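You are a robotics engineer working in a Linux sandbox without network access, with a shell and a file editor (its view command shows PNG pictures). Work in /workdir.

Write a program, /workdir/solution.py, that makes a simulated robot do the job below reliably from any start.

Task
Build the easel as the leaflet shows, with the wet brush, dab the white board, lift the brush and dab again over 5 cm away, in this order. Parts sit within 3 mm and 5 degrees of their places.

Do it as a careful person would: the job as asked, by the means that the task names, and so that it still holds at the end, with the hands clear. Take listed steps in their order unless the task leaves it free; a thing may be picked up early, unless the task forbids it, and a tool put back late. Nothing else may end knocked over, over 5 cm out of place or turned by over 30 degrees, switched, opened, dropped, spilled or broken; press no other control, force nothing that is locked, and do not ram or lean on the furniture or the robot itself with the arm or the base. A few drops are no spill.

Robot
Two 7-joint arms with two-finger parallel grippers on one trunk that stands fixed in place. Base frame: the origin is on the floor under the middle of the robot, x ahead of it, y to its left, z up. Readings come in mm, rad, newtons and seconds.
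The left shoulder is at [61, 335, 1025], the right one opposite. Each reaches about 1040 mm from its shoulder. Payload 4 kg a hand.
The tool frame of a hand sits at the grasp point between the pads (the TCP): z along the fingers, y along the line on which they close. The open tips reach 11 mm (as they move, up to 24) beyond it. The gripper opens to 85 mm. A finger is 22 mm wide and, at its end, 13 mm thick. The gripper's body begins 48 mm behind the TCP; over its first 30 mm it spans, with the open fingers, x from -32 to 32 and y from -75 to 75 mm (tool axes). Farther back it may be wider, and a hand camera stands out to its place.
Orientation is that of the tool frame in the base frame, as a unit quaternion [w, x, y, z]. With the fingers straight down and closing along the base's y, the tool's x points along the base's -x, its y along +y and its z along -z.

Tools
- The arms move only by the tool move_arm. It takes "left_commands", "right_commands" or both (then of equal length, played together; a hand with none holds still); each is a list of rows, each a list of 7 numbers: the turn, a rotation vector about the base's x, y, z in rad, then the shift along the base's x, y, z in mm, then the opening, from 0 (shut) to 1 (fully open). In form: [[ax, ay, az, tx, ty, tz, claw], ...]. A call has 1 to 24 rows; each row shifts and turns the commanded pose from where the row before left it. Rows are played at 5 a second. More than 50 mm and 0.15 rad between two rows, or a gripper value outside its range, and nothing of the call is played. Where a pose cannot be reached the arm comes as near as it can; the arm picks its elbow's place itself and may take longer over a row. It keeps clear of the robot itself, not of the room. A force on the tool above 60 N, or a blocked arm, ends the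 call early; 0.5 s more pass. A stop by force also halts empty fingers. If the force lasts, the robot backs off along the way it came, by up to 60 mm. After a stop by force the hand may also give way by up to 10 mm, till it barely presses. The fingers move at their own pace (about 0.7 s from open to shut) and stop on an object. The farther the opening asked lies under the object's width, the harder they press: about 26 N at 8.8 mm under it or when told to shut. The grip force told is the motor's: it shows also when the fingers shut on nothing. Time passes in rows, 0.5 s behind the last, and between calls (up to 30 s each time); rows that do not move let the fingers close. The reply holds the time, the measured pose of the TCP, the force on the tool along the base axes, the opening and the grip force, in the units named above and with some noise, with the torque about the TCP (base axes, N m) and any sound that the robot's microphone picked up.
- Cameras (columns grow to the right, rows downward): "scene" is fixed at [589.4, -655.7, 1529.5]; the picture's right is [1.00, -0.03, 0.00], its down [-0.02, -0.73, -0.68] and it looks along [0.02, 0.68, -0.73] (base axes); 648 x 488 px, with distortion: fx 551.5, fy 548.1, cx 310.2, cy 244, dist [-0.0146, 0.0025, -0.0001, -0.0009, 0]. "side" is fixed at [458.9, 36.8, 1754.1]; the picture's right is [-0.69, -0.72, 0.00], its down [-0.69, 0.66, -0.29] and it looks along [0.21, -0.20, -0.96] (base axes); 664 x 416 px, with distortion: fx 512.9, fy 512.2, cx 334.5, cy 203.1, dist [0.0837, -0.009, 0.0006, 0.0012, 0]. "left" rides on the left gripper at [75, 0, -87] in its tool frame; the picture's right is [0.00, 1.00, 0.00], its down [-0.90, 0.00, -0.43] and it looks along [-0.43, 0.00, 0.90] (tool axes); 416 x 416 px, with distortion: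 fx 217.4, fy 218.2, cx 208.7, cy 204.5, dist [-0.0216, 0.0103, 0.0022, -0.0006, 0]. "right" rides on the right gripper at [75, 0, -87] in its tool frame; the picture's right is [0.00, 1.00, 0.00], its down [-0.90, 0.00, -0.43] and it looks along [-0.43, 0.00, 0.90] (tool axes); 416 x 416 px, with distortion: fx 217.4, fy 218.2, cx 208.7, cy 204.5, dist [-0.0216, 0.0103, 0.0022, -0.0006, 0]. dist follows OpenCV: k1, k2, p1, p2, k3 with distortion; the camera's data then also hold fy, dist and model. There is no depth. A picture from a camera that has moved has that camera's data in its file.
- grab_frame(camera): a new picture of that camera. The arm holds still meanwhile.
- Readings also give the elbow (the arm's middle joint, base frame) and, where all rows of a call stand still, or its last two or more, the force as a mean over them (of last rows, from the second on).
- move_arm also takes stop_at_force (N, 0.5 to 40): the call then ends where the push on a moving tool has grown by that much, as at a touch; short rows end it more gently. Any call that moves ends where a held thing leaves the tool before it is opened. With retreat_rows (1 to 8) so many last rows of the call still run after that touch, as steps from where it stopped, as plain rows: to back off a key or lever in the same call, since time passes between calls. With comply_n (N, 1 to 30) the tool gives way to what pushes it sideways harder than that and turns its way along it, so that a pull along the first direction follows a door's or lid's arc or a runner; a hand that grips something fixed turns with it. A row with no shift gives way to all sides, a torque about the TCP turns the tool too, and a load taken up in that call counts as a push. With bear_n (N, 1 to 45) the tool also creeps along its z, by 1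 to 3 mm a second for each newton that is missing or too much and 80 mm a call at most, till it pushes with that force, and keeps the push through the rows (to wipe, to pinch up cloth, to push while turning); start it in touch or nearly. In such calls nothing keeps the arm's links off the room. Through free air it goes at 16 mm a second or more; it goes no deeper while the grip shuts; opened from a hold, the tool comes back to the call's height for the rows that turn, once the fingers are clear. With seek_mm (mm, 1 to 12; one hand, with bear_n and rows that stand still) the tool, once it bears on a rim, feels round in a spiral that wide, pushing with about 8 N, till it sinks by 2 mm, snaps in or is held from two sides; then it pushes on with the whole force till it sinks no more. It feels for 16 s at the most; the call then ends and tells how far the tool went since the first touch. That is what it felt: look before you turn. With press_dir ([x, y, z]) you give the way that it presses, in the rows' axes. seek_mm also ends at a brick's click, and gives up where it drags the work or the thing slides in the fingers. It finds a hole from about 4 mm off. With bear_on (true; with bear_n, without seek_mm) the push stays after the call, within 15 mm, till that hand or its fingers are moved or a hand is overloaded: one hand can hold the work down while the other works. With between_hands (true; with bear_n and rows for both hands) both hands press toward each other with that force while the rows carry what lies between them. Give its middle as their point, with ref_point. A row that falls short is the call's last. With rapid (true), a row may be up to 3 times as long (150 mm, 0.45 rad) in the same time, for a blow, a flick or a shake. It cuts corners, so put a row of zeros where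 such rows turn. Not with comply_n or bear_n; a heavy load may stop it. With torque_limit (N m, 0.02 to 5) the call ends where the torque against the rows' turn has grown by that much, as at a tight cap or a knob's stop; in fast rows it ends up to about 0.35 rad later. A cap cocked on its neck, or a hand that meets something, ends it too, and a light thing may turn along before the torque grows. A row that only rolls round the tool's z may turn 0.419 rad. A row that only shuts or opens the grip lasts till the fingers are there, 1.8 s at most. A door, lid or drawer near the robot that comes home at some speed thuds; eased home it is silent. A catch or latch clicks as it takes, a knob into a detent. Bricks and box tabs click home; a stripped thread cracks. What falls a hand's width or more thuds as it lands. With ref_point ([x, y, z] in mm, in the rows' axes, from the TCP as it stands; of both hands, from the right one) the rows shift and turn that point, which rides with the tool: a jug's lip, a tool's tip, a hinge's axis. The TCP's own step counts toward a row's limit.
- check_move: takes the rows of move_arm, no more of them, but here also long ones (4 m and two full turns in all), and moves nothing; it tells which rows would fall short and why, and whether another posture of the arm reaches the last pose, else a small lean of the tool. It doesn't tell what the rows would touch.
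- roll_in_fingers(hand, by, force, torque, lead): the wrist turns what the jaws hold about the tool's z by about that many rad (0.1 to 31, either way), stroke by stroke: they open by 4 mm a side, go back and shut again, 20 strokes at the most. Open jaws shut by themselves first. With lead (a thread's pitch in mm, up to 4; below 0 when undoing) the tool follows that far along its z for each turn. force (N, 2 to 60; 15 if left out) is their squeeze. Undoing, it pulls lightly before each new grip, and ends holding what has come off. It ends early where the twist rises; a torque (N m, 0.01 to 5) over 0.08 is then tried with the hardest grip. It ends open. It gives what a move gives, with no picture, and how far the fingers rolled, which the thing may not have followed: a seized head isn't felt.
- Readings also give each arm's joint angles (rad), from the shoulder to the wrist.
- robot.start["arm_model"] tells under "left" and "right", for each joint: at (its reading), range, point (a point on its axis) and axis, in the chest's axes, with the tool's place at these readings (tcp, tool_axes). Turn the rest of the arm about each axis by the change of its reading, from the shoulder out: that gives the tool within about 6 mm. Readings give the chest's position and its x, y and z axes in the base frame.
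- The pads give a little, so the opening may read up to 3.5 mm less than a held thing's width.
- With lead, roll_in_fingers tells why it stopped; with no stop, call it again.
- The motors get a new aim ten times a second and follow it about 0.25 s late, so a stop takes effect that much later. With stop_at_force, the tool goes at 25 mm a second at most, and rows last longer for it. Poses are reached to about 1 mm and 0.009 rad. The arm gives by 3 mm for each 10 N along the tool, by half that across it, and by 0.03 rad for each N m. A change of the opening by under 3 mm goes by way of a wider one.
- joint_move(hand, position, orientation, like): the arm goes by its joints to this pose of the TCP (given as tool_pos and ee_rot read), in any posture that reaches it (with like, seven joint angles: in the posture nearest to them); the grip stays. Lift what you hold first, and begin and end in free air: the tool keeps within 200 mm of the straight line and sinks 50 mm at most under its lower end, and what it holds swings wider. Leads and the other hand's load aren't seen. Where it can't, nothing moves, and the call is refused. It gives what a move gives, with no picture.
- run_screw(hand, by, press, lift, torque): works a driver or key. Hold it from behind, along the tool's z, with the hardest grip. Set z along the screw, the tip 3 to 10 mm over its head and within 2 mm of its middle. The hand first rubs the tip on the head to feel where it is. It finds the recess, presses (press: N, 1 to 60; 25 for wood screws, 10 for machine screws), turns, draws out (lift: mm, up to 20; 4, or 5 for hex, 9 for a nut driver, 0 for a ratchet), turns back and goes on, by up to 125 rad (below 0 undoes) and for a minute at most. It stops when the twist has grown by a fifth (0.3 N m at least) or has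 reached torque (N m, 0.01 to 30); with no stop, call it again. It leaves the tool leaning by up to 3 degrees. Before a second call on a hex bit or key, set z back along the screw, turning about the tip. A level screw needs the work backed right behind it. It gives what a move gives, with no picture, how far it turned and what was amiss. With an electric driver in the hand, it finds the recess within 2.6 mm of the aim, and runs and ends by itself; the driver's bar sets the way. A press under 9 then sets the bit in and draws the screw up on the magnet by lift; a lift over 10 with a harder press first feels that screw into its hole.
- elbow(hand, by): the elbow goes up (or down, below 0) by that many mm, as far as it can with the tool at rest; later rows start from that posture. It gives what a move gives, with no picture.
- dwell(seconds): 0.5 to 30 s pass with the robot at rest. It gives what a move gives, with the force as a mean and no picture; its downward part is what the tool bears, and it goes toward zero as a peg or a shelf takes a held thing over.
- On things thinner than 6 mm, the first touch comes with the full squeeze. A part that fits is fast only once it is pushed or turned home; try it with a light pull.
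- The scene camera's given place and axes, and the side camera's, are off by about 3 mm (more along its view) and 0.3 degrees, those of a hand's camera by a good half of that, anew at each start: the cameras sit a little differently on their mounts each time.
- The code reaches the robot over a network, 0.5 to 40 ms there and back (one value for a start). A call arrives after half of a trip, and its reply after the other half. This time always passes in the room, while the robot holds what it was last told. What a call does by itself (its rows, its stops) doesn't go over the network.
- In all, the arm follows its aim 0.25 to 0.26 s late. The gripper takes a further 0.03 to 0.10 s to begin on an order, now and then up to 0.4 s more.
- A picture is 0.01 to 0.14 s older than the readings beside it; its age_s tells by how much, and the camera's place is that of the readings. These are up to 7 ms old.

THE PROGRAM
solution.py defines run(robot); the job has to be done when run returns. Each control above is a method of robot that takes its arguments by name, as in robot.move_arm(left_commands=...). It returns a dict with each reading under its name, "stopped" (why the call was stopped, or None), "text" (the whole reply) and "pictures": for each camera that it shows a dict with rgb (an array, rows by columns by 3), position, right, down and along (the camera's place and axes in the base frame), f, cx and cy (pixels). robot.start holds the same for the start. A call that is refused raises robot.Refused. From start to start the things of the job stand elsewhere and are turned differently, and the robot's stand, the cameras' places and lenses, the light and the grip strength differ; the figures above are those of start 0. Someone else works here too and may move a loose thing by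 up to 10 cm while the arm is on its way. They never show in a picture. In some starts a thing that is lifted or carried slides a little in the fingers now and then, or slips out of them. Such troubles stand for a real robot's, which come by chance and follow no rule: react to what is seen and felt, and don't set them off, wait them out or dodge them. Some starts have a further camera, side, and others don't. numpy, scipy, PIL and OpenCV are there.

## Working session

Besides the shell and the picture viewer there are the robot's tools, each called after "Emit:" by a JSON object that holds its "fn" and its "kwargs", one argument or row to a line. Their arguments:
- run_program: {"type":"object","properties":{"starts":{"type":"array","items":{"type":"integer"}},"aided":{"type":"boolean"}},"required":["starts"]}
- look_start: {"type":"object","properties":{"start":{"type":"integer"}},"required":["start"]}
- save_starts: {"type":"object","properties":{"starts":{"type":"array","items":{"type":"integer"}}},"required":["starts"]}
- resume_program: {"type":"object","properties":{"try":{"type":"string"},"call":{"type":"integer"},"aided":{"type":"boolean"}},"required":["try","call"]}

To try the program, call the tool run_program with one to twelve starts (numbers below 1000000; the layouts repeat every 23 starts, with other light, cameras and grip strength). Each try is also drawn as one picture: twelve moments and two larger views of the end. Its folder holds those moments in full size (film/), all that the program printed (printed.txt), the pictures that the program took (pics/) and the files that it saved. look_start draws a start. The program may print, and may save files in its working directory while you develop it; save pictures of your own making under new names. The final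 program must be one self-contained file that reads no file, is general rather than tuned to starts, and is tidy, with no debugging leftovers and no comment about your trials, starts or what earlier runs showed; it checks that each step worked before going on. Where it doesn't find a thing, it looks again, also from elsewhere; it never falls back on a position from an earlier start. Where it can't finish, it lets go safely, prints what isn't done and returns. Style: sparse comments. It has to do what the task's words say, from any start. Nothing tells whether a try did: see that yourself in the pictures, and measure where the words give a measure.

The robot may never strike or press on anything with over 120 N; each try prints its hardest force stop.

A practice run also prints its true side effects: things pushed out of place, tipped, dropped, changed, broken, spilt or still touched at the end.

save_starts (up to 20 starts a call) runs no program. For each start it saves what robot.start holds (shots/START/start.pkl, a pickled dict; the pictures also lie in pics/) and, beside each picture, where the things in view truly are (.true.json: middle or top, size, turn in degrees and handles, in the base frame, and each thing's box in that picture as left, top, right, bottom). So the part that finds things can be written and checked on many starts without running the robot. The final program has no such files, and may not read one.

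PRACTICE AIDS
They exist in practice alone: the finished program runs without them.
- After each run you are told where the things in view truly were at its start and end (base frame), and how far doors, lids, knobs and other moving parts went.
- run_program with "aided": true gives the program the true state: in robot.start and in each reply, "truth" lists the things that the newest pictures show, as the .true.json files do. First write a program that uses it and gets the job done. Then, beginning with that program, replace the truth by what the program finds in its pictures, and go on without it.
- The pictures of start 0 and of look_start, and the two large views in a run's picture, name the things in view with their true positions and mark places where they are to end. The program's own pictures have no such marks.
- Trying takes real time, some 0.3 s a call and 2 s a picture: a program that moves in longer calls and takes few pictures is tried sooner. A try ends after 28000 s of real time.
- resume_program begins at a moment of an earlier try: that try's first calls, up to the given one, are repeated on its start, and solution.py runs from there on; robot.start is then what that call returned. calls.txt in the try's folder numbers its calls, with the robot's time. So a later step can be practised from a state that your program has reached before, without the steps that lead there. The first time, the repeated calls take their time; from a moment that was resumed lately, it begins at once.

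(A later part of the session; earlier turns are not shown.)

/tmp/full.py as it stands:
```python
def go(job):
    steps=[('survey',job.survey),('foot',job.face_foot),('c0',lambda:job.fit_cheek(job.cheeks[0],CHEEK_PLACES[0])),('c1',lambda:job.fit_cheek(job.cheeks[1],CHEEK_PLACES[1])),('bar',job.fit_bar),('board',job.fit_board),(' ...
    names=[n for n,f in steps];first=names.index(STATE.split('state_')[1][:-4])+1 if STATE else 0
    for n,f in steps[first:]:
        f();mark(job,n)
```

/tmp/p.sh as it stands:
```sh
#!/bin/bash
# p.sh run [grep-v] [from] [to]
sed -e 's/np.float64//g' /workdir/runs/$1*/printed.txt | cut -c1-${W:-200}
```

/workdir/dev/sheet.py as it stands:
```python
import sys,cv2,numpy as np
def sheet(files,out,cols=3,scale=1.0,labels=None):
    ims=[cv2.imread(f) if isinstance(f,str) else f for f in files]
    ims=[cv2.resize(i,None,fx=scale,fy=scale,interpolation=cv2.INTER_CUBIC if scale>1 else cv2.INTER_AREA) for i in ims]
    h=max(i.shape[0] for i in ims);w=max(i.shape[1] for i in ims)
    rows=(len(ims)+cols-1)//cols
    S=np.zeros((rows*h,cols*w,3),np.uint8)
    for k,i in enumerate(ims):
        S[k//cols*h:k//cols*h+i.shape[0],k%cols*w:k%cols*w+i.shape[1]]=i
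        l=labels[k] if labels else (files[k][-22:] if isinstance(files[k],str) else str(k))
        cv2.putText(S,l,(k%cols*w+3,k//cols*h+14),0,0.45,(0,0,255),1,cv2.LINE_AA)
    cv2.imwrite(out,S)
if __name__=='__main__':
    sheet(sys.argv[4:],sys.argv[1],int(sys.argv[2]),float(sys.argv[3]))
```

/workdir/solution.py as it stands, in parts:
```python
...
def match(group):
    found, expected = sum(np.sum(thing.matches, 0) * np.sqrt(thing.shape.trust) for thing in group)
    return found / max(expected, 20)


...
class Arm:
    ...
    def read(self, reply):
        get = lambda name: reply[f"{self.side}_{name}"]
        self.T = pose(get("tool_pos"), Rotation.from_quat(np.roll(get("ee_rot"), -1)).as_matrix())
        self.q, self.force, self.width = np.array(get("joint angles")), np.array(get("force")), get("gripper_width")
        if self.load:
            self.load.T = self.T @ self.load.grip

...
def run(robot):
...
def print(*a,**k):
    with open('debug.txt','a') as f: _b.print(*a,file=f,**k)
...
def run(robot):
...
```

```bash
cd /workdir && sed -n 301,600p src/h_hands.py; cat dev/mk.sh dev/full.py dev/drop.py dev/d1.py dev/all.sh dev/q.sh dev/p.sh
```

```text
    def seat(self, thing, group):
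        """Lower the held thing into its place on the first of the group, and let go once it is seen to be there."""
        arm, base, way = thing.holder, group[0], thing.way

        def above(x, y, height, entry=way.entry):
            return base.T @ shift(x, y, 0) @ entry @ thing.place @ shift(Z * height)

        def lower(goal, step, force):
            return arm.move(goal @ inv(thing.grip), step=step, stop_at_force=force)

        def height():
            return apply(inv(base.T @ thing.place), thing.T[:3, 3])[2]

        def views():
            return self.both_views() if base is self.foot else self.world.overview() + [self.world.look(arm.side)]

        hover = None
        for x, y in [(0, 0)] * 3 + way.misses * 2:
            if hover is None:
                hovers = np.array([above(*hover) for hover in way.hovers])
                hover = hovers[self.bring(thing, base, hovers, np.arange(len(hovers)), [above(0, 0, 0)] * len(hovers))]
            seen = views()
            if not self.stayed(group, seen):
                hover = None
                continue
            self.check_load(arm, seen)
            if not lower(above(x, y, way.depth + 5), 5, 5):
                print("   above", self.misplacement(thing, base))
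                stopped = lower(above(x, y, -3), 2, way.force)
                print("   down", bool(stopped), self.misplacement(thing, base), arm.force)
                if thing is self.bar and height() < 14:
                    self.draw_bar_in(arm, height, above(0, 0, 0, np.eye(4)) @ inv(thing.grip))
                if thing in self.cheeks and height() < 3.5:
                    arm.move(shift(-Z * 8) @ arm.aim, step=1, stop_at_force=12)
                if height() < 3.5:
                    self.check_load(arm, views())
                    print("   seated", self.misplacement(thing, base), arm.force)
                    if (np.abs(self.misplacement(thing, base)) < way.slack).all():
                        break
            rise = max(way.depth + 5 - height(), 8)
            arm.move(shift(base.T[:3, :3] @ thing.place[:3, 2] * rise) @ arm.aim, step=4, comply_n=1.5)
            lower(hover, 10, 10)
        else:
            raise Trouble(f"the {thing.name} does not go into its place")
        self.let_go(arm)
        thing.T = base.T @ thing.place
        group.append(thing)
        return views()

    def draw_bar_in(self, arm, height, upright):
        """Draw the bar lightly forward over the cheeks till it drops into their slots, and press it home.

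        Drawn the other way, it would tip them.
        """
        forward = -self.foot.T[:3, 1]
        for _ in range(6):
            if height() < 8.3 or arm.force @ forward < -5:
                break
            arm.play([shift(forward * 0.4 * k) @ arm.aim for k in (1, 2, 3, 4)], settle=0, bear_n=3, press_dir=[0, 0, -1])
            print("   draw", xyz(inv(self.foot.T) @ self.bar.T), arm.force)
        if height() < 8.3:
            goal = turn(gap(arm.aim, upright)[:3], self.bar.at(0, 0, 10)) @ arm.aim
            arm.play(line(arm.aim, goal, 1, 0.02), settle=6, bear_n=7, comply_n=1.5, press_dir=[0, 0, -1])
            print("   pressed", xyz(inv(self.foot.T) @ self.bar.T), arm.force)

    def sits_well(self, thing, base, views):
        """Whether the pictures show the thing at its place; if they do not, its pose is what they show."""
        share = fit([[thing]], views, FREE / 2, reaches=(4, 3, 2, 2))
        off = np.abs(self.misplacement(thing, base))
        print("   verify", thing.name, round(share, 2), np.sum(thing.matches, 0).round(), self.misplacement(thing, base))
        limits = (8, 180, 8, 8, 20, 8) if thing is self.brush else (4, 4, 4, 2.8, 2.3, 3.2)
        if share > 0.35 and (off < limits).all():
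            thing.T = base.T @ thing.place
            return True
        return False

    def install(self, thing, base, places):
        """Bring the thing from wherever it is to one of the places on the base."""
        group = self.group_of(base)
        self.get(thing, base, places)
        arm = thing.holder
        views = self.seat(thing, group)
        self.stayed(group, views)
        if not self.sits_well(thing, base, views):
            for each in (arm.other, arm):
                self.park(each)
            thing.T = base.T @ thing.place
            if not self.sits_well(thing, base, self.inspect(thing) + self.world.overview() + views):
                raise Trouble(f"the {thing.name} is not in its place")

    # ------------------------------------------------------------ turning the foot

    def face_foot(self):
        """Slide the foot round between both hands till its front faces the robot."""
        world = self.world
        for stroke in range(12):
            self.glance()
            keep_off = [(self.bar.at(-68, 0, 0), 96, 40), (self.bar.at(68, 0, 0), 96, 40), (self.brush.at(0, 0, 0), 165, 12)]
            path = foot_path(world, self.foot, keep_off, 5 + stroke)
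            if len(path) == 1:
                return
            for steps, presses in strokes(world, self.foot, path)[:40:3]:
                with suppress(NoWay):
                    self.slide(path[:steps + 1], presses)
                    break
            else:
                break
            self.stayed(self.easel, self.inspect(self.foot) + world.overview())
            print("   foot", steps, len(path) - 1, xyz(self.foot.T), xyz(inv(path[steps]) @ self.foot.T))
        raise Trouble("the foot could not be turned to face the robot")

    def slide(self, path, presses):
        foot, arms = self.foot, self.world.arms
        for arm, press in zip(arms, presses):
            arm.opening = 0
            arm.travel([shift(Z * 40) @ foot.T @ press], margin=6, check=lambda i, q: arm.chain.follow(q, path @ press) is not None)
        if self.stayed(self.easel, [self.world.look(arm.side) for arm in arms]):
            if not any(arm.move(foot.T @ press, step=5, stop_at_force=8) for arm, press in zip(arms, presses)):
                self.squeeze([path[0]] * 6)
                places = [path[0]] + [T for A, B in zip(path, path[1:]) for T in line(A, B, 6, 0.05)]
                for i in range(0, len(places) - 1, 24):
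                    if not self.squeeze(places[i:i + 25]):
                        break
                self.part_hands()
            for arm in arms:
                arm.move(shift(Z * 40) @ arm.T)
        for arm in arms:
            arm.opening = 85
            self.park(arm)

    def squeeze(self, places):
        """Carry the foot through the poses, pressed between the hands; says whether that went through."""
        foot, right, places = self.foot, self.right, np.array(places)
        rows, before = np.c_[gap(places[:-1], places[1:]), np.zeros(len(places) - 1)].tolist(), right.T
        reply = right.call("move_arm", left_commands=rows, right_commands=rows, between_hands=True, bear_n=18,
                           ref_point=(foot.at(0, 0, 29) - right.T[:3, 3]).tolist())
        self.left.aim = self.left.T
        print("   squeeze", reply["stopped"], self.left.force, right.force)
        if np.any(rows):
            moved = right.T @ inv(before) @ foot.T
            foot.T = flat(*moved[:2, 3], self.world.table, yaw_of(moved))
        return not reply["stopped"] and distance(foot.T, places[-1])[0] < 15

    def part_hands(self):
        """Ease the hands apart till neither presses on the foot."""
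        left, right = self.world.arms
        out = unit((left.T - right.T)[:3, 3] * (1, 1, 0))
        for _ in range(12):
            free = max(abs(arm.force @ out) for arm in (left, right)) < 2
            rows = [[[0, 0, 0, *step, 0], [0] * 7] for step in (4 * out, -4 * out)]
            left.call("move_arm", left_commands=rows[0], right_commands=rows[1])
            right.aim = right.T
            print("   part", left.force, right.force, np.linalg.norm((left.T - right.T)[:3, 3]).round(1))
            if free:
                return
        raise Trouble("the hands do not come off the foot")

    # ------------------------------------------------------------ painting

    def dab(self):
        """Touch the board with the brush, well away from any earlier mark, till a mark shows there."""
        brush, foot = self.brush, self.foot
        across = self.marks[0][1] + 70 if self.marks else -35
        angles = lattice((0, 15, -15, 30, -30), (10, 25, -5))

        def poses(off):
            return np.array([foot.T @ dab_pose(across, off, *pair) for pair in angles])

        self.get(brush, foot, [dab_pose(0, 20, azimuth, dip) for azimuth, dip in ((0, 10), (25, 10), (-25, 10), (0, -5))])
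        arm, depths = brush.holder, [1.5, 3, 4.5, 6.5]
        for _ in range(8):
            i = self.bring(brush, foot, poses(30), np.abs(angles - (0, 10)).sum(1) / 30, poses(-5))
            views = self.both_views()
            if not self.stayed(self.easel, views):
                continue
            self.check_load(arm, views)
            arm.move(poses(6)[i] @ inv(brush.grip))
            # The board gives way at a touch too light to feel, so the brush goes in by measure.
            stopped = arm.move(poses(-depths.pop(0))[i] @ inv(brush.grip), step=1, stop_at_force=2)
            print("   dab", stopped, apply(inv(self.board.T), brush.at(0, TIP, 0)), arm.force)
            arm.move(poses(40)[i] @ inv(brush.grip))
            mark = self.paint_mark(self.world.look(arm.other.side), across)
            print("   mark", mark)
            if mark is not None and all(np.linalg.norm(mark - other) > 55 for other in self.marks):
                self.marks.append(mark)
                return
            if not depths:
                break
        raise Trouble("the brush leaves no mark on the board")

    def paint_mark(self, view, across):
        """Where on the board's face a blue mark shows near that spot, if one does."""
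        steps = np.arange(-12, 12.1, 0.5)
        spots = lattice(-2.3, across + steps, DAB_HEIGHT + steps)
        points = apply(self.foot.T @ BOARD_PLACE, spots)
        seen = np.isinf(view.depth(points - view.T[:3, 3], [self.brush])) & (sample(view.free, view.project(points)) > 0.9)
        r, _, b = sample(view.rgb, view.project(points)).T
        cool = (b - r) / (b + r + 0.05)
        paint = seen & (cool > np.median(cool) + 0.12)
        print("   paint", seen.mean().round(2), paint.sum(), np.median(cool).round(2), cool[seen].max(initial=0).round(2))
        return spots[paint].mean(0) if paint.sum() >= 12 else None

    # ------------------------------------------------------------ the whole job

    def check_easel(self):
        """Draw the hands back and see that every part still sits at its place."""
        views = []
        for arm in self.world.arms:
            self.park(arm)
        for arm in self.world.arms:
            side = np.sign(arm.chain.shoulder[1])
            views.append(self.look_from(arm, self.foot.at(0, 0, 90), 300, self.azimuth(self.foot) - 65 * side, 45))
            self.park(arm)
        self.stayed(self.easel, views)
        amiss = [part.name for part in self.easel[1:] if not self.sits_well(part, self.foot, views)]
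        if amiss:
            print(f"Not done: the {' and the '.join(amiss)} did not stay in place.")

    def steps(self):
        fit_to_foot = partial(self.install, base=self.foot)
        return [("find the things", self.survey),
                ("turn the foot to face the robot", self.face_foot),
                ("fit the first cheek", partial(fit_to_foot, self.cheeks[0], places=CHEEK_PLACES[:1])),
                ("fit the second cheek", partial(fit_to_foot, self.cheeks[1], places=CHEEK_PLACES[1:])),
                ("fit the cross bar", partial(fit_to_foot, self.bar, places=BAR_PLACES)),
                ("set the board on the easel", partial(fit_to_foot, self.board, places=[BOARD_PLACE])),
                ("dab the board", self.dab),
                ("dab the board again", self.dab),
                ("put the brush back", partial(self.install, self.brush, self.rest, [BRUSH_PLACE])),
                ("check the easel", self.check_easel)]

    def take_stock(self, trouble):
        """After a mishap, get the hands free and see how the held thing sits."""
        if isinstance(trouble, Slipped):
            arm, thing = trouble.arm, trouble.thing
            thing.T = shift(Z * (self.world.table + 60 - thing.at(thing.shape.centre)[2])) @ thing.T
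            arm.set_opening(20)
            arm.move(arm.aim @ BACK, stop_at_force=8)
        for arm in sorted(self.world.arms, key=lambda arm: bool(arm.load)):
            if arm.load:
                self.make_up_for_sag(arm)
            if isinstance(trouble, NoWay):
                arm.unwind()
            if not arm.load:
                self.park(arm)
        self.glance()

    def attempt(self, step):
        """Carry out a step; after a mishap, begin it again from where things are."""
        mishap = None
        for _ in range(6):
            try:
                if mishap:
                    self.take_stock(mishap)
                return step()
            except Exception as trouble:
                print(f"Setback: {trouble}.")
                print("   ", _tb.format_exc())
                mishap = trouble
        raise mishap

    def stand_down(self):
        """Set down what is held, in its holder if that can be done, and draw the hands back."""
        for arm in self.world.arms:
            with suppress(Trouble, self.world.robot.Refused):
                if arm.load:
                    home, arm.load.place = arm.load.home
                    self.seat(arm.load, home)
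            with suppress(Trouble, self.world.robot.Refused):
                if arm.load:
                    drop = apply(arm.load.T, arm.load.shape.corners)[:, 2].min() - self.world.table
                    arm.move(shift(-Z * (drop + 3)) @ arm.aim, step=5, stop_at_force=4)
                    self.let_go(arm)
                self.park(arm)


def run(robot):
    job = Job(robot)
    steps = job.steps()
    for done, (_, step) in enumerate(steps):
        try:
            job.attempt(step)
        except Exception as trouble:
            job.stand_down()
            print(f"Stopped, as {trouble}. Not done: {'; '.join(name for name, _ in steps[done:])}.")
            return
#!/bin/bash
# mk.sh script [state call]
cd /workdir; (cat src/*.py dev/harness.py $1; echo "STATE,CALL='$2',${3:-0}") > solution.py; python -m pyflakes solution.py 2>/dev/null | grep -v "imported but unused\|redefinition"; python -m py_compile solution.py
NAMES='survey foot c0 c1 bar board d0 d1 back check'.split()
def go(job):
    for n,(_,f) in zip(NAMES,job.steps()):
        job.attempt(f);mark(job,n)
NAMES='survey foot c0 c1 bar board d0 d1 back check'.split()
_play=Arm.play
_arm={}
def _dropping(s,path,settle=1,**o):
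    if s.load is not None and s.load is _arm.get('thing') and len(path)>3 and not o:
        k=int(len(path)*_arm['f']);_arm.clear()
        rows=s.rows(list(path[:k+1])+[path[min(k,len(path)-1)]]*(11 if k>=len(path) else 9))
        for r in rows[-9:-5]: r[6]=0.2
        print('INJECT',s.load.name,k,len(path))
        while len(rows)>24: s.call('move_arm',**{s.side+'_commands':rows[:12]});rows=rows[12:]
        s.call('move_arm',**{s.side+'_commands':rows});print('STILL HELD');return None
    return _play(s,path,settle,**o)
Arm.play=_dropping
def go(job):
    rnd=np.random.default_rng(int(abs(job.left.T[0,3])*10)+SEED)
    name,f=CASES[rnd.integers(len(CASES))];f=rnd.uniform(*f);_b.print('case',name,round(f,2))
    for n,(_,step) in zip(NAMES,job.steps()):
        if n==name: _arm.update(f=f,thing=dict(c0=job.cheeks[0],c1=job.cheeks[1],bar=job.bar,board=job.board,d0=job.brush,back=job.brush)[n])
        job.attempt(step);mark(job,n)
        if n==name and SHORT: break
SEED=0;SHORT=True
CASES=[('bar',(.2,.8)),('bar',(1,1))]
export OMP_NUM_THREADS=1 OPENBLAS_NUM_THREADS=1; f=$1; shift; A=("$@"); [ ${#A[@]} = 0 ] && A=($(seq 0 22)); h=$(( (${#A[@]}+1)/2 ))
(python $f ${A[@]:0:$h} > /tmp/o1 2>&1 & sleep 1; python $f ${A[@]:$h} > /tmp/o2 2>&1; wait); cat /tmp/o1 /tmp/o2
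#!/bin/bash
# q.sh RUN FROM_PATTERN : short debug log
sed -n "/$2/,\$p" /workdir/runs/$1*/debug.txt | grep -v "^  File\|^    [a-z~^]\|^   *[~^]\|^$\|Traceback\|During\|<run_path\|slot \|stayed\|^ \[\|approach\|there \|above\|   down" | cut -c1-${W:-130} | sed 's/\[np.float.*//' | awk '/try/{n++; if(n>'${T:-3}') next} !/try/{n=0} {print}' | head -${N:-40}
#!/bin/bash
# p.sh run [grep-v] [from] [to]
sed -e 's/np.float64//g' /workdir/runs/$1*/debug.txt | cut -c1-${W:-200}
```

```bash
cd /workdir && cat dev/harness.py dev/sub.py dev/plan.py; grep -n 'debug\|print(' src/*.py | cut -c1-150
```

```text
import pickle as _pk, time as _time, os as _os, glob as _glob, traceback as _tb
np.set_printoptions(precision=2,suppress=True,linewidth=200)
World.debug=[]
import builtins as _b
def print(*a,**k):
    with open('debug.txt','a') as f: _b.print(*a,file=f,**k)
class Spy:
    def __init__(s,r): s.r=r;s.start=r.start;s.Refused=r.Refused;s.log=[('start',{},r.start)];s.n=0;s.t=0
    def __getattr__(s,n):
        if n.startswith('__'): raise AttributeError(n)
        def f(**k):
            s.n+=1;r=getattr(s.r,n)(**k);s.log.append((n,k,r));s.t=r.get('t',s.t);return r
        return f
def xyz(T): return np.r_[T[:3,3],yaw_of(T)/DEG,rotvec(turn(-Z*yaw_of(T))[:3,:3]@T[:3,:3])[:2]/DEG]
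_spy=None
_KINDS=dict(FOOT=FOOT,CHEEK=CHEEK,BAR=BAR,BOARD=BOARD,TRAY=TRAY,BLOCK=BLOCK,BRUSH=BRUSH,REST=REST,CHEEK_WAY=CHEEK_WAY,BAR_WAY=BAR_WAY,BOARD_WAY=BOARD_WAY,BRUSH_WAY=BRUSH_WAY)
class _P(_pk.Pickler):
    def persistent_id(s,o):
        if o is _spy: return 'robot'
        if isinstance(o,type) and globals().get(o.__name__) is o and o.__module__==Job.__module__: return 'c:'+o.__name__
        for k,v in _KINDS.items():
            if o is v: return 'c:'+k
    def reducer_override(s,o):
        if type(o).__module__==Job.__module__ and not isinstance(o,type) and hasattr(o,'__dict__') and not callable(o): return object.__new__,(type(o),),o.__dict__
        return NotImplemented
class _U(_pk.Unpickler):
    def persistent_load(s,p): return _spy if p=='robot' else globals()[p[2:]]
def dump(o,name):
    with open(name+'.pkl','wb') as f: _P(f).dump(o)
Thing.lost=False
def undump(f): return _U(open(f,"rb")).load()
def mark(job,name):
    dump(job,'state_'+name);print(f'== {name} call {_spy.n} t {_spy.t:.0f} cpu {_time.process_time():.0f}',World.debug[:] or '');World.debug.clear()
def tr(name):
    for e in _spy.log[::-1]:
        t=[(t['centre'],t['yaw'],t['tilt']) for t in e[2].get('truth',[]) if t['name']==name]
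        if t: return t
_look=World.look
_views=[]
def _keep(s,name):
    v=_look(s,name);v.name=name;v.i=_spy.n;v.raw=_spy.log[-1][2]['pictures'][name]['rgb'];return v
World.look=_keep
def run(robot):
    global _spy
    _spy=Spy(robot)
    try:
        if STATE:
            job=undump(_glob.glob('/workdir/runs/'+STATE)[0]);_spy.n=CALL
            if 'left_tool_pos' in robot.start:
                for a in job.world.arms: a.read(robot.start);a.aim=getattr(a,'aim',a.T)
        else: job=Job(_spy)
        go(job)
    except Exception as e: print(_tb.format_exc());_b.print('FAIL',repr(e),'>'.join(f.name for f in _tb.extract_tb(e.__traceback__)[2:]))
    finally:
        _pk.dump(_spy.log,open('log.pkl','wb'));mark(job,'end')
def sub(f,a,b):
    f='/workdir/src/'+f.replace('src/','');s=open(f).read(); assert s.count(a)==1,(f,a,s.count(a)); open(f,'w').write(s.replace(a,b))
def between(f,a,b,new):
    f='/workdir/src/'+f;s=open(f).read();i=s.index(a);j=s.index(b,i) if b else len(s);open(f,'w').write(s[:i]+new+s[j:])
exec(open('/workdir/dev/fake.py').read());quiet(())
for s in map(int,sys.argv[1:]):
    job=fake_job(s);w=job.world;t0=time.time();out=[];h=[0,t0]
    def after(n):
        out.append(f'{n}:{time.time()-h[1]:.0f}s/{w.robot.held-h[0]}');h[:]=w.robot.held,time.time()
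    seat=job.seat
    def seat2(t,g): out.append(t.holder.side[0]);return seat(t,g)
    job.seat=seat2
    try:
        for a in w.arms: job.park(a)
        whole(job,after)
    except Trouble as e: out.append(f'FAIL {e} '+'>'.join(f.name for f in traceback.extract_tb(e.__traceback__)[2:]));why(e)
    print(s,*out,w.robot.n,w.robot.rows,flush=True)
src/f_world.py:111:            self.debug.append((round(float(score), 2), round(float(share), 2)))
src/g_job.py:87:        world.debug.append([round(match(g), 2) for g in self.groups])
src/g_job.py:127:                if height > 3: self.world.debug.append((side, round(float(label / wall), 2), round(float(height), 1)))
src/g_job.py:143:        self.world.debug.append(evidence)
src/g_job.py:152:        print("   search", group[0].name)
src/g_job.py:172:        print("   stayed", group[0].name, round(share, 2), np.sum([t.matches for t in group], 1).ravel().round(), xyz(inv(before) @ g
src/g_job.py:177:            print("   with overview", round(share, 2))
src/g_job.py:192:            self.world.debug.append(round(share, 2))
src/h_hands.py:41:        print("   slot", thing.name, round(best[0], 2), xyz(inv(start) @ thing.T))
src/h_hands.py:54:        print("   load", thing.name, round(best[0], 2), xyz(inv(start) @ thing.T), np.array(thing.matches).ravel().round())
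src/h_hands.py:59:        print("   locate", thing.name, spot)
src/h_hands.py:82:                print("     try", round(share, 2), np.sum(thing.matches, 0).round(), thing.at(thing.shape.centre), thing.T[:3, 0], t
src/h_hands.py:130:                print("   hold", thing.name, arm.side, i, round(costs[i], 1), hold.twist / DEG, hold.span, arm.q)
src/h_hands.py:145:        print("   approach", blocked, xyz(inv(goal) @ arm.T), arm.force)
src/h_hands.py:148:            print("   width", arm.width, arm.force)
src/h_hands.py:160:        print("   there", thing.name, round(share, 2), np.sum(thing.matches, 0).round())
src/h_hands.py:198:        print("   lifted", blocked, arm.width, arm.force)
src/h_hands.py:243:                print("   hand over", merit(hold), thing.T, giver.q)
src/h_hands.py:328:                print("   above", self.misplacement(thing, base))
src/h_hands.py:330:                print("   down", bool(stopped), self.misplacement(thing, base), arm.force)
src/h_hands.py:337:                    print("   seated", self.misplacement(thing, base), arm.force)
src/h_hands.py:360:            print("   draw", xyz(inv(self.foot.T) @ self.bar.T), arm.force)
src/h_hands.py:364:            print("   pressed", xyz(inv(self.foot.T) @ self.bar.T), arm.force)
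src/h_hands.py:370:        print("   verify", thing.name, round(share, 2), np.sum(thing.matches, 0).round(), self.misplacement(thing, base))
src/h_hands.py:409:            print("   foot", steps, len(path) - 1, xyz(self.foot.T), xyz(inv(path[steps]) @ self.foot.T))
src/h_hands.py:438:        print("   squeeze", reply["stopped"], self.left.force, right.force)
src/h_hands.py:453:            print("   part", left.force, right.force, np.linalg.norm((left.T - right.T)[:3, 3]).round(1))
src/h_hands.py:480:            print("   dab", stopped, apply(inv(self.board.T), brush.at(0, TIP, 0)), arm.force)
src/h_hands.py:483:            print("   mark", mark)
src/h_hands.py:500:        print("   paint", seen.mean().round(2), paint.sum(), np.median(cool).round(2), cool[seen].max(initial=0).round(2))
src/h_hands.py:517:            print(f"Not done: the {' and the '.join(amiss)} did not stay in place.")
src/h_hands.py:557:                print(f"Setback: {trouble}.")
src/h_hands.py:558:                print("   ", _tb.format_exc())
src/h_hands.py:585:            print(f"Stopped, as {trouble}. Not done: {'; '.join(name for name, _ in steps[done:])}.")
```

```bash
cd /workdir && cat dev/ev.py dev/fin.py dev/off.py dev/fake.py; ls runs/039_start21 runs/039_start22
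```

```text
# what truly happened in aided runs: python dev/ev.py RUN...
exec(open('/workdir/dev/off.py').read())
def TT(r,s): return pose(r[s+'_tool_pos'],Rotation.from_quat(np.roll(r[s+'_ee_rot'],-1)).as_matrix())
for d in [d for run in sys.argv[1:] for d in sorted(glob.glob(f"/workdir/runs/{run}*"))]:
    log=pickle.load(open(d+'/log.pkl','rb'));last={};R=None;rel={};out=[];marks=[]
    for l in open(d+'/debug.txt'):
        if l.startswith('== '): marks.append((int(l.split()[3]),l.split()[1]))
    ph=lambda i:next((n for c,n in marks if c>=i),'?')
    for i,(c,k,r) in enumerate(log):
        if 'left_tool_pos' in r:
            for s in('left','right'):
                if R and R[s+'_gripper_width']>3 and r[s+'_gripper_width']<1.5 and R[s+'_grasp_force']>10: out.append(f'{ph(i)}@{i} LOST {s} {str(r["stopped"])[:90]}')
            R=r
        tr={}
        for t in r.get('truth',[]): tr.setdefault(t['name'],[]).append(t)
        for n in('easel foot','easel parts holder','white board holder','brush rest','mixing slab'):
            if n in tr:
                t=tr[n][0];p=np.r_[t['centre'],t['yaw']]
                if n in last and np.abs(p-last[n]).max()>6 and not k.get('between_hands'): out.append(f'{ph(i)}@{i} {n} moved {p-last[n]}')
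                last[n]=p
        for n in('easel cheek','cross bar','white board','wet brush'):
            for s in('left','right'):
                if n in tr and R[s+'_grasp_force']>10 and R[s+'_gripper_width']>3:
                    p=min((apply(inv(TT(R,s)),t['centre']) for t in tr[n]),key=np.linalg.norm)
                    if abs(p[1])<4 and np.linalg.norm(p)<125:
                        if (s,n) in rel and np.linalg.norm(p-rel[s,n])>2.5: out.append(f'{ph(i)}@{i} {n} slid {(p-rel[s,n]).round(1)}')
                        if (s,n) not in rel or np.linalg.norm(p-rel[s,n])>2.5: rel[s,n]=p
                elif R[s+'_grasp_force']<5: rel.pop((s,n),None)
            if n in tr and n!='easel cheek':
                t=tr[n][0];p=np.r_[t['centre'],t['yaw']]
                if n in last and np.abs(p-last[n])[:3].max()>6 and all(R[s+'_grasp_force']<5 for s in('left','right')): out.append(f'{ph(i)}@{i} {n} moved {p-last[n]}')
                last[n]=p
    print(d.split('/')[-1],marks[-2:-1],*out,sep='\n   ')
# true end poses of the parts in the foot's frame: fin.py RUN...
exec(open('/workdir/dev/off.py').read())
for d in [d for run in sys.argv[1:] for d in sorted(glob.glob(f"/workdir/runs/{run}*"))]:
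    log=pickle.load(open(d+'/log.pkl','rb'));L={}
    for c,k,r in log:
        tr={}
        for t in r.get('truth',[]): tr.setdefault(t['name'],[]).append(t)
        if 'easel foot' in tr and 'white board' in tr and 'cross bar' in tr and len(tr.get('easel cheek',[]))==2: L=tr
    if not L: continue
    f=L['easel foot'][0];F=flat(*f['centre'][:2],740,f['yaw']*DEG)
    print(d.split('/')[-1],*[f"{n[-5:]} {apply(inv(F),t['centre']).round(1)} {t['yaw']-f['yaw']:.0f} {t['tilt']}" for n in('easel cheek','cross bar','white board') for t in L[n]])
# offline harness: rebuild Views from a run's log.pkl
import sys,pickle,glob,time,os
sys.path.insert(0,'/workdir/dev')
from sheet import sheet
open('/tmp/all.py','w').write(''.join(open(f).read() for f in sorted(glob.glob('/workdir/src/*.py'))));exec(compile(open('/tmp/all.py').read(),'/tmp/all.py','exec'))
np.set_printoptions(precision=2,suppress=True,linewidth=200)
class R0:
    def __init__(s,start): s.start=start
if 'World' not in globals():
  class World:
    def __init__(s,robot):
        s.things=[];s.table=740.
        s.arms=[Arm(robot,k,s) for k in ('left','right')];s.arms[0].other,s.arms[1].other=s.arms[::-1]
        s.cameras={'left':Camera(.2,2),'right':Camera(.2,2),'scene':Camera(.3,3),'side':Camera(.3,3)}
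def replay(run):
    run=glob.glob(f'/workdir/runs/{run}*')[0]
    log=pickle.load(open(run+'/log.pkl','rb'));w=World(R0(log[0][2]));V=[];truth={}
    for i,(n,k,r) in enumerate(log):
        if 'left_tool_pos' in r:
            for a in w.arms: a.read(r)
        for t in r.get('truth',[]): truth[(t['name'],tuple(t['centre']))]=t
        if n in('grab_frame','start'):
            for c,p in r['pictures'].items():
                if n=='start' and c in('left','right'): continue
                v=View(p,w.cameras[c],w);v.name=c;v.i=i;v.raw=p['rgb'];V.append(v)
    T={}
    for (n,c),t in truth.items(): T.setdefault(n,[]).append(t)
    return w,V,T,log
def P(t,z,d=0): return flat(*t['centre'][:2],z,(t['yaw']+d)*DEG)
def xyz(T): return np.r_[T[:3,3],yaw_of(T)/DEG,rotvec(turn(-Z*yaw_of(T))[:3,:3]@T[:3,:3])[:2]/DEG]
def draw(v,things,k=4,pad=12,reach=2,others=None,size=None):
    pts=np.vstack([v.project(apply(v.place(t),t.shape.corners)) for t in things]);h,w=v.raw.shape[:2]
    a=np.clip(pts.min(0)-pad,0,(w-8,h-8)).astype(int);b=np.clip(pts.max(0)+pad,a+8,(w,h)).astype(int)
    if size: k=size/max(b-a)
    im=cv2.resize(v.raw[a[1]:b[1],a[0]:b[0],::-1],None,fx=k,fy=k,interpolation=cv2.INTER_CUBIC)
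    for t in things:
        p,g,o,s,pl=v.edges(t,reach);s=s/pl
        if not len(p): continue
        u=v.project(p);n=unit(v.project(p+unit(g)*.1)-u)
        for ui,ni,oi,si in zip(u,n,o,s):
            q=((ui-a+.5)*k-.5)*16;cv2.circle(im,tuple(int(x) for x in q),20,(0,200,0) if si>.3 and abs(oi)<1 else (0,0,255),-1,cv2.LINE_AA,4)
    return im
def rect(v,T,ax,xr,yr,res,off=0,step=10):
    import geo
    xs=np.arange(xr[0],xr[1],res);ys=np.arange(yr[1],yr[0],-res);E=np.eye(3)
    Pn=xs[None,:,None]*E[ax[0]]+ys[:,None,None]*E[ax[1]]+off*E[3-ax[0]-ax[1]]
    uv=v.project(apply(T,Pn)).astype(np.float32)
    return geo.grid(cv2.remap(v.raw,uv[...,0],uv[...,1],cv2.INTER_CUBIC),xr,yr,res,step)[...,::-1].copy()
import json
def loadview(f,w):
    p=json.load(open(f[:-4]+'.json'));p['rgb']=cv2.imread(f)[...,::-1].copy();n=f[:-4].split('_')[-1]
    arms,w.arms=w.arms,[];v=View(p,w.cameras[n],w);w.arms=arms;v.name=n;v.raw=p['rgb'];return v
def cal(run):
    w,V,T,log=replay(run);foot=Thing('foot',FOOT,P(T['easel foot'][-1],740));H=[v for v in V if v.name in('left','right')]
    fit([[foot]],H,np.array([.001,.001,.1,10,10,3]),[w.cameras['left'],w.cameras['right']]);w.things.append(foot)
    return w,H,T,foot
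World.debug=[]
def groups(z=740):
    mk=lambda n,s,x,h:Thing(n,s,shift(x,0,z+h))
    return [[mk('foot',FOOT,0,0)],[mk('tray',TRAY,0,0),mk('c0',CHEEK,-42,6),mk('c1',CHEEK,0,6),mk('bar',BAR,42,9)],[mk('block',BLOCK,0,0),mk('board',BOARD,0,6)],[mk('rest',REST,0,0),mk('brush',BRUSH,0,28)]]
def hmap(w):
    im=cv2.applyColorMap(np.uint8(np.clip(w.heights*1.3+40*(w.heights>0),0,255)),cv2.COLORMAP_JET);im[w.heights==0]=255;im=cv2.resize(im,None,fx=4,fy=4,interpolation=0)
    for t in w.things:
        p=cv2.convexHull(np.int32(((apply(t.T,t.shape.corners)-w.origin)[:,[1,0]]/CELL+.5)*4));cv2.polylines(im,[p],True,(0,0,0),1)
    e=int(((w.edge-w.origin[0])/CELL+.5)*4);im[e]=0
    return im[::-1,::-1].copy()
def layout(s):
    import geo
    T=geo.truth(s)
    for o in (s+23,):
        if os.path.exists(f'/workdir/shots/{o}'):
            for k,v in geo.truth(o).items(): T.setdefault(k,v)
    G=groups();carry(G[0],P(T['easel foot'][0],740))
    b=T['cross bar'][0] if 'cross bar' in T else None
    c=T['easel cheek'];yaw=c[0]['yaw'];c=max(c,key=lambda t:-t['centre'][1]);
    if len(T['easel cheek'])<2 and b: carry(G[1],P(b,740,-90)@shift(-42,0,0))
    else: carry(G[1],P(c,740)@shift(0,-1,0))
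    carry(G[2],P(T['white board'][0],740,90));carry(G[3],P(T["wet brush"][0],740,-90))
    return G,T
def loadjob(f):
    "state pickle -> job (no robot)"
    g=globals()
    if '_U' not in g: exec(open('/workdir/dev/harness.py').read().split('def mark')[0].replace('def print(','def _dprint('),g)
    return undump(glob.glob('/workdir/runs/'+f)[0])
def rerun(job,run,lo=0,hi=9999,names=None):
    "views of a run's log, made with the job's world"
    log=pickle.load(open(glob.glob(f'/workdir/runs/{run}*')[0]+'/log.pkl','rb'));w=job.world;V=[]
    for i,(n,k,r) in enumerate(log):
        if i>hi: break
        if 'left_tool_pos' in r:
            for a in w.arms: a.read(r)
        if n=='grab_frame' and i>=lo:
            for c,p in r['pictures'].items():
                if names and c not in names: continue
                v=View(p,w.cameras[c],w);v.name=c;v.i=i;v.raw=p['rgb'];V.append(v)
    return V,log
# kinematic stand-in for the robot: planning checks without pictures
exec(open('/workdir/dev/off.py').read())
import geo,traceback
class Fake:
    Refused=ValueError
    def __init__(s,start):
        s.start=start;s.n=0;s.rows=0;s.held=0;s.thick=0
        s.ch={k:Chain(start,k) for k in('left','right')};s.q={k:np.array(start[k+'_joint angles']) for k in s.ch};s.w={k:85. for k in s.ch}
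    def reply(s):
        s.n+=1;r={'stopped':None}
        for k,c in s.ch.items():
            T=c.forward(s.q[k])[0];r.update({k+'_tool_pos':T[:3,3],k+'_ee_rot':np.roll(Rotation.from_matrix(T[:3,:3]).as_quat(),1),k+'_joint angles':s.q[k],k+'_force':np.zeros(3),k+'_gripper_width':s.w[k]})
        return r
    def move_arm(s,ref_point=None,**k):
        ref=None if ref_point is None else s.ch['right'].forward(s.q['right'])[0][:3,3]+ref_point
        for a,c in s.ch.items():
            T=c.forward(s.q[a])[0];p=ref
            for row in k.get(a+'_commands',[]):
                row=np.array(row);s.rows+=1;s.held+=row[6]==0 and not k.get('between_hands') and s.thick>0
                assert np.linalg.norm(row[:3])<=.15 and np.linalg.norm(row[3:6])<=50 and 0<=row[6]<=1,row
                T=shift(row[3:6])@turn(row[:3],T[:3,3] if p is None else p)@T
                if p is not None: p=p+row[3:6]
                for _ in range(4): s.q[a]=c.step(s.q[a],T)[0]
                s.w[a]=max(row[6]*85,s.thick)
        return s.reply()
    def joint_move(s,hand,position,orientation,like): s.q[hand]=np.array(like);_print('  JOINT MOVE');return s.reply()
    def dwell(s,**k): return s.reply()
    def elbow(s,hand,by):
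        c=s.ch[hand];T=c.forward(s.q[hand])[0];qq=c.solve([T])[0][0];q=s.q[hand]
        for _ in range(30): q=c.step(q,T,.2*(qq-q))[0]
        for _ in range(3): q=c.step(q,T)[0]
        s.q[hand]=q;return s.reply()
def fake_job(s):
    st=pickle.load(open(f'/workdir/shots/{s}/start.pkl','rb'));rb=Fake(st);job=Job(rb);w=job.world;G,T=layout(s)
    for a,b in zip(sum(job.groups,[]),sum(G,[])): a.T=b.T
    w.things=sum(job.groups,[])
    cells=w.cells();H=np.zeros(w.size[:2])
    vs=[View(st['pictures'][c],w.cameras[c],w) for c in w.fixed];w.align(vs);w.map_clutter(vs)
    far=cells[:,:,0,0]>900;H[far]=w.heights[far]
    for n,L in T.items():
        if n in('easel foot','easel cheek','cross bar','white board','wet brush','brush rest','easel parts holder','white board holder','leaflet'): continue
        for t in L:
            l=apply(inv(P(t,0)),cells[:,:,0]);m=(np.abs(l[...,0])<t['size'][0]/2+6)&(np.abs(l[...,1])<t['size'][1]/2+6);H[m]=np.maximum(H[m],t['foot_top_z'][1]-740+8)
    w.heights=H;w.room=distance_transform_edt(cells[...,2]-w.table>H[...,None])*CELL-CELL/2
    w.look=lambda n:None
    for n in('stayed','glance','sits_well','check_load','settle_in_slot','still_there'): setattr(job,n,lambda *a,**k:True)
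    job.paint_mark=lambda v,a:np.array([0,a,0]);job.draw_bar_in=lambda *a:None
    shut=job.shut_on
    def shut2(arm,thing,hold):
        rb.thick=hold.span;return shut(arm,thing,hold)
    job.shut_on=shut2;job.misplacement=lambda *a:np.zeros(6)
    return job
_fit=fit
def fit(groups,views,*a,**k):
    return _fit(groups,views,*a,**k) if views and views[0] is not None else 1.0
_print=print
def quiet(keep=('hold',)):
    globals()['print']=lambda *a,**k:_print(*a,**k) if not(isinstance(a[0],str) and a[0].startswith('   ')) or any(x in a[0] for x in keep) else None
def whole(job,after=lambda n:None):
    for n,(_,f) in list(zip('survey foot c0 c1 bar board d0 d1 back check'.split(),job.steps()))[1:]:
        f();after(n)
def culprit(a,q):
    c,r=a.balls(q);w=a.world;d=w.clearance(c)-r;k=d.argmin()
    who=min(w.things,key=lambda t:1e9 if t.holder else t.shape.clearance(apply(inv(t.T),c[k])))
    return f'{a.clearance(q):.0f} (room {d[k]:.0f} ball {k}/{len(d)} tool {apply(inv(a.chain.forward(q)[0]),c[k]).round()} near {who.name} {apply(inv(who.T),c[k]).round()})'
def why(e):
    tb=e.__traceback__;fr=None
    while tb:
        if tb.tb_frame.f_code.co_name=='plan': fr=tb.tb_frame
        tb=tb.tb_next
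    if not fr: return
    L=dict(fr.f_locals);L['q']=L['easiest'][0];L['total']=L['easiest'][1]+L['costs'];a=L['self'];i=np.argmin(L['total']);q=L['q'][i];goal=L['goals'][i]
    _print('  here',culprit(a,a.q),a.q,'\n  goal',culprit(a,q),q,'strain',L['total'][i].round(1),'check',L['check'] and L['check'](i,q))
    if not np.isfinite(L['total'][i]): return
    free=a.free_test(q,L['margin'],0)
    _print('  ways',[len(a.ways_out(T,qq,free)[0]) for T,qq in((a.T,a.q),(goal,q))],end=' ')
    for p in itertools.islice(a.routes(goal,q,free),10):
        Q=a.chain.follow(a.q,p);_print('F' if Q is None else f'{a.clearance(Q).min():.0f}/{a.clearance(np.linspace(np.vstack([a.q,Q[:-1]]),Q,5)).min():.0f}',end=' ')
    _print()
runs/039_start21:
calls.txt
debug.txt
film.png
printed.txt
solution.py
state_c0.pkl
state_c1.pkl
state_end.pkl
state_foot.pkl
state_survey.pkl

runs/039_start22:
calls.txt
debug.txt
film.png
printed.txt
solution.py
state_c0.pkl
state_c1.pkl
state_end.pkl
state_foot.pkl
state_survey.pkl
```

```bash
cd /workdir && cat > dev/final.py <<'EOF'
# build the tidy program: python dev/final.py [out]
import glob,re,sys,subprocess
src=''.join(open(f).read() for f in sorted(glob.glob('/workdir/src/*.py')))
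keep=[l for l in src.split('\n') if not re.match(r'\s*print\("   ',l) and '.debug.append' not in l]
text=re.sub(r'\n{4,}','\n\n\n','\n'.join(keep)).rstrip()+'\n'
out=sys.argv[1] if len(sys.argv)>1 else '/workdir/solution.py'
open(out,'w').write(text)
compile(text,out,'exec')
print(subprocess.run([sys.executable,'-m','pyflakes',out],capture_output=True,text=True).stdout,len(text.split('\n')),'lines')
EOF
python dev/final.py /tmp/final.py; python -m pyflakes --version; W=170 dev/p.sh 039_start21 | sed -n '/INJECT/,$p' | grep -v "^  File\|^    [a-z~^]\|^   *[~^]" | head -70
```

```text
 1983 lines
INJECT cross bar 15 15
Setback: the cross bar slipped out of the fingers.
    Traceback (most recent call last):
<run_path>.Slipped: the cross bar slipped out of the fingers

   locate cross bar [627.33  13.62 800.93]
     try 0.6 [245. 409.] [633.87 206.51 751.  ] [-0.56 -0.82 -0.11] [-0.06 -0.09  0.99]
     try 0.23 [148. 644.] [625.21  11.54 799.76] [-0.98  0.21  0.02] [-0.02 -0.16  0.99]
     try 0.89 [575. 645.] [631.83  32.97 817.26] [-0.95  0.29 -0.09] [ 0.28  0.76 -0.59]
     try 0.89 [581. 649.] [631.85  33.08 817.41] [-0.95  0.29 -0.09] [ 0.28  0.75 -0.59]
     try 0.92 [581. 631.] [631.94  33.   817.24] [ 0.95 -0.28  0.09] [ 0.28  0.76 -0.59]
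     try 0.78 [536. 691.] [632.04  32.55 816.36] [ 0.98 -0.18 -0.01] [-0.14 -0.78  0.6 ]
     try 0.77 [534. 695.] [631.86  32.34 816.23] [-0.98  0.21 -0.03] [-0.19 -0.77  0.6 ]
     try 0.35 [148. 429.] [627.56  14.05 789.66] [ 0.63 -0.61  0.47] [-0.71 -0.7   0.04]
     try 0.79 [449. 571.] [629.66  20.8  800.68] [ 0.95 -0.29  0.1 ] [ 0.29  0.75 -0.59]
     try 0.43 [176. 413.] [632.13  21.14 788.2 ] [-0.62  0.64 -0.45] [-0.76 -0.63  0.14]
   there cross bar 0.82 [59. 72.]
   hold cross bar right 195 3.6 0.0 5 [ 0.64  0.9   0.17  0.9  -0.12  1.25 -2.35]
   there cross bar 0.97 [163. 168.]
   approach None [-0.5  -0.19  0.23  0.19 -0.06 -0.09] [ 0.6 -0.2 -0.2]
   width 4.8 [-0.3 -1.1  0.6]
   lifted None 5.1 [-0.2  0.1  0. ]
   load cross bar 0.63 [-0.76 14.49 14.21 -0.06  1.53  0.03] [  0.   0.  92. 110.  41.  99.  36.  57.]
   hand over 3.504287271711453e-05 [[  0.99  -0.09   0.14 556.65]
 [ -0.11   0.26   0.96 -73.25]
 [ -0.12  -0.96   0.25 986.9 ]
 [  0.     0.     0.     1.  ]] [-0.27  0.62 -0.37  1.56 -0.83  1.1  -1.35]
   load cross bar 0.72 [ 0.38  3.02  1.1  -0.08 -1.84 -0.05] [41. 41. 50. 85.]
   load cross bar 0.75 [ 0.06 -0.38  2.92 -0.02 -1.05 -0.07] [24. 24. 40. 61.]
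   approach None [-0.48 -0.1  -0.47 -0.37 -0.08 -0.13] [-0.5 -0.4  0. ]
   width 4.8 [-0.1 -0.3 -0.3]
   stayed foot 0.84 [277. 297.  62.  98. 140. 173.] [-0.    0.28 -0.    0.26]
   load cross bar 0.79 [-0.52  2.41  3.46  0.24 10.54 -0.1 ] [45. 47. 65. 92.]
   above [ 0.06  3.09 -0.1  -1.38 -0.78 24.93]
   down True [ 0.06  3.09 -0.1  -1.94 -0.48 20.33] [-0.8 -0.2  0.5]
   stayed foot 0.75 [255. 308.  63. 123. 147. 188.] [-0.01 -0.23  0.   -0.02]
   load cross bar 0.83 [ 0.04 -0.17 -0.08 -0.06 -0.06  0.1 ] [49. 51. 75. 98.]
   above [ 0.3   2.65  0.   -2.43  0.59 24.61]
   down True [-0.04  2.78 -0.01 -3.25 -0.29 20.54] [0.9 0.2 0.5]
   stayed foot 0.77 [268. 308.  68. 123. 137. 185.] [ 0.05  0.04 -0.    0.03]
   load cross bar 0.85 [ 0.12 -0.1   0.05 -0.07  0.14  0.1 ] [48. 50. 76. 96.]
   above [ 0.1   2.9   0.05 -2.27  0.19 25.17]
   down True [ 0.1   2.9   0.05 -2.47  0.16 20.27] [ 0.1  0.6 -0.4]
   stayed foot 0.79 [284. 309.  67. 124. 141. 187.] [-0.04 -0.03  0.   -0.05]
   load cross bar 0.86 [-0.04  0.15  0.12  0.01 -0.02  0.03] [51. 53. 77. 96.]
   above [ 0.08  2.93  0.1  -2.79  1.19 24.6 ]
   down True [ 0.08  2.93  0.1  -2.97  0.54 20.3 ] [ 0.2 -0.3 -0.5]
   stayed foot 0.73 [248. 307.  64. 122. 140. 188.] [ 0.04  0.04  0.   -0.  ]
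   load cross bar 0.84 [ 0.   -0.23 -0.13 -0.06  0.01  0.04] [50. 52. 75. 96.]
   above [ 0.17  2.84 -0.52 -2.3  -1.91 24.76]
   down True [ 0.17  2.84 -0.52 -3.1  -1.96 20.36] [-0.6 -0.8  0.4]
   stayed foot 0.76 [268. 310.  68. 125. 134. 184.] [-0.04  0.07  0.    0.02]
   load cross bar 0.82 [-0.26  0.2   0.15  0.1  -0.13 -0.01] [46. 49. 75. 98.]
   above [-0.36  2.91 -0.03 -3.06  0.15 25.46]
   down True [ 0.01  3.19  0.01 -3.94  0.13 20.44] [-0.2 -0.1 -0.1]
   stayed foot 0.79 [282. 310.  64. 124. 141. 185.] [-0.01 -0.11  0.    0.01]
   load cross bar 0.84 [ 0.2  -0.15 -0.17 -0.08  0.2   0.11] [47. 51. 76. 96.]
   above [-0.09  3.1  -0.14 -2.71  2.28 24.37]
   down True [ 0.07  3.12 -0.14 -2.85  2.52 20.36] [-0.3  0.5 -0.1]
   stayed foot 0.77 [273. 314.  62. 122. 145. 190.] [ 0.08 -0.08  0.   -0.04]
   load cross bar 0.84 [-0.01 -0.02  0.04  0.02 -0.06  0.01] [ 51.  53.  79. 101.]
   above [-0.08  3.2  -0.09 -1.87 -2.81 23.91]
   down True [ 0.01  3.13 -0.08 -1.91 -1.88 20.2 ] [-0.1 -0.6  0.4]
   stayed foot 0.75 [259. 308.  62. 124. 141. 185.] [-0.07  0.05  0.    0.03]
   load cross bar 0.82 [-0.05  0.    0.16  0.02 -0.02 -0.01] [51. 53. 74. 99.]
   above [-0.2   2.53 -0.13 -2.31  0.88 25.76]
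   down True [ 0.11  2.73 -0.06 -3.19  0.94 20.45] [-0.2 -0.3  0.4]
   stayed foot 0.76 [267. 309.  64. 123. 142. 186.] [0.01 0.04 0.   0.  ]
   load cross bar 0.85 [-0.06 -0.11 -0.22  0.01 -0.01  0.  ] [51. 54. 78. 98.]
   above [-0.25  3.02 -0.08 -2.81 -1.45 24.36]
python3.13: No module named pyflakes
```

```bash
cd /workdir && (bash dev/all.sh dev/plan.py > /tmp/plan.txt 2>&1 &) ; sleep 1; echo started
```

```text
started
```

```bash
cd /workdir && cat > dev/lint.py <<'EOF'
# crude unused-name check: python dev/lint.py FILE
import ast,sys,collections,builtins,re
s=open(sys.argv[1]).read();t=ast.parse(s)
words=collections.Counter(re.findall(r'[A-Za-z_]\w*',s))
for n in ast.walk(t):
    if isinstance(n,(ast.FunctionDef,ast.ClassDef)) and words[n.name]<2 and n.name!='run': print('unused def',n.name)
    if isinstance(n,ast.alias) and words[n.asname or n.name]<2: print('unused import',n.name)
    if isinstance(n,ast.Attribute) and isinstance(n.ctx,ast.Store) and words[n.attr]<2: print('unused attr',n.attr)
glob={x.id for n in t.body if isinstance(n,ast.Assign) for x in ast.walk(n) if isinstance(x,ast.Name) and isinstance(x.ctx,ast.Store)}
for g in glob:
    if words[g]<2: print('unused global',g)
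glob|={n.name for n in t.body if isinstance(n,(ast.FunctionDef,ast.ClassDef))}|{a.asname or a.name for n in ast.walk(t) if isinstance(n,(ast.Import,ast.ImportFrom)) for a in n.names}|set(dir(builtins))
tops=[n for n in t.body if isinstance(n,ast.FunctionDef)]+[m for n in t.body if isinstance(n,ast.ClassDef) for m in n.body if isinstance(m,ast.FunctionDef)]
for f in tops:
    st={x.id for x in ast.walk(f) if isinstance(x,ast.Name) and isinstance(x.ctx,ast.Store)}|{x.arg for x in ast.walk(f) if isinstance(x,ast.arg)}|{x.name for x in ast.walk(f) if isinstance(x,(ast.FunctionDef,ast.ExceptHandler)) and x is not f}
    ld={x.id for x in ast.walk(f) if isinstance(x,ast.Name) and isinstance(x.ctx,ast.Load)}
    for n in st-ld-{'_','self',None}: print(f.name,'unused local',n)
    for n in ld-st-glob: print(f.name,'UNDEFINED',n)
print('longest line',max(map(len,s.split('\n'))),'over 130:',sum(len(l)>130 for l in s.split('\n')))
EOF
sed -i "s#'-m','pyflakes',out#'/workdir/dev/lint.py',out#" dev/final.py; python dev/final.py /tmp/final.py; dev/mk.sh dev/full.py
```

```text
find unused local score
seat unused local stopped
dab unused local stopped
longest line 170 over 130: 14
 1983 lines
```

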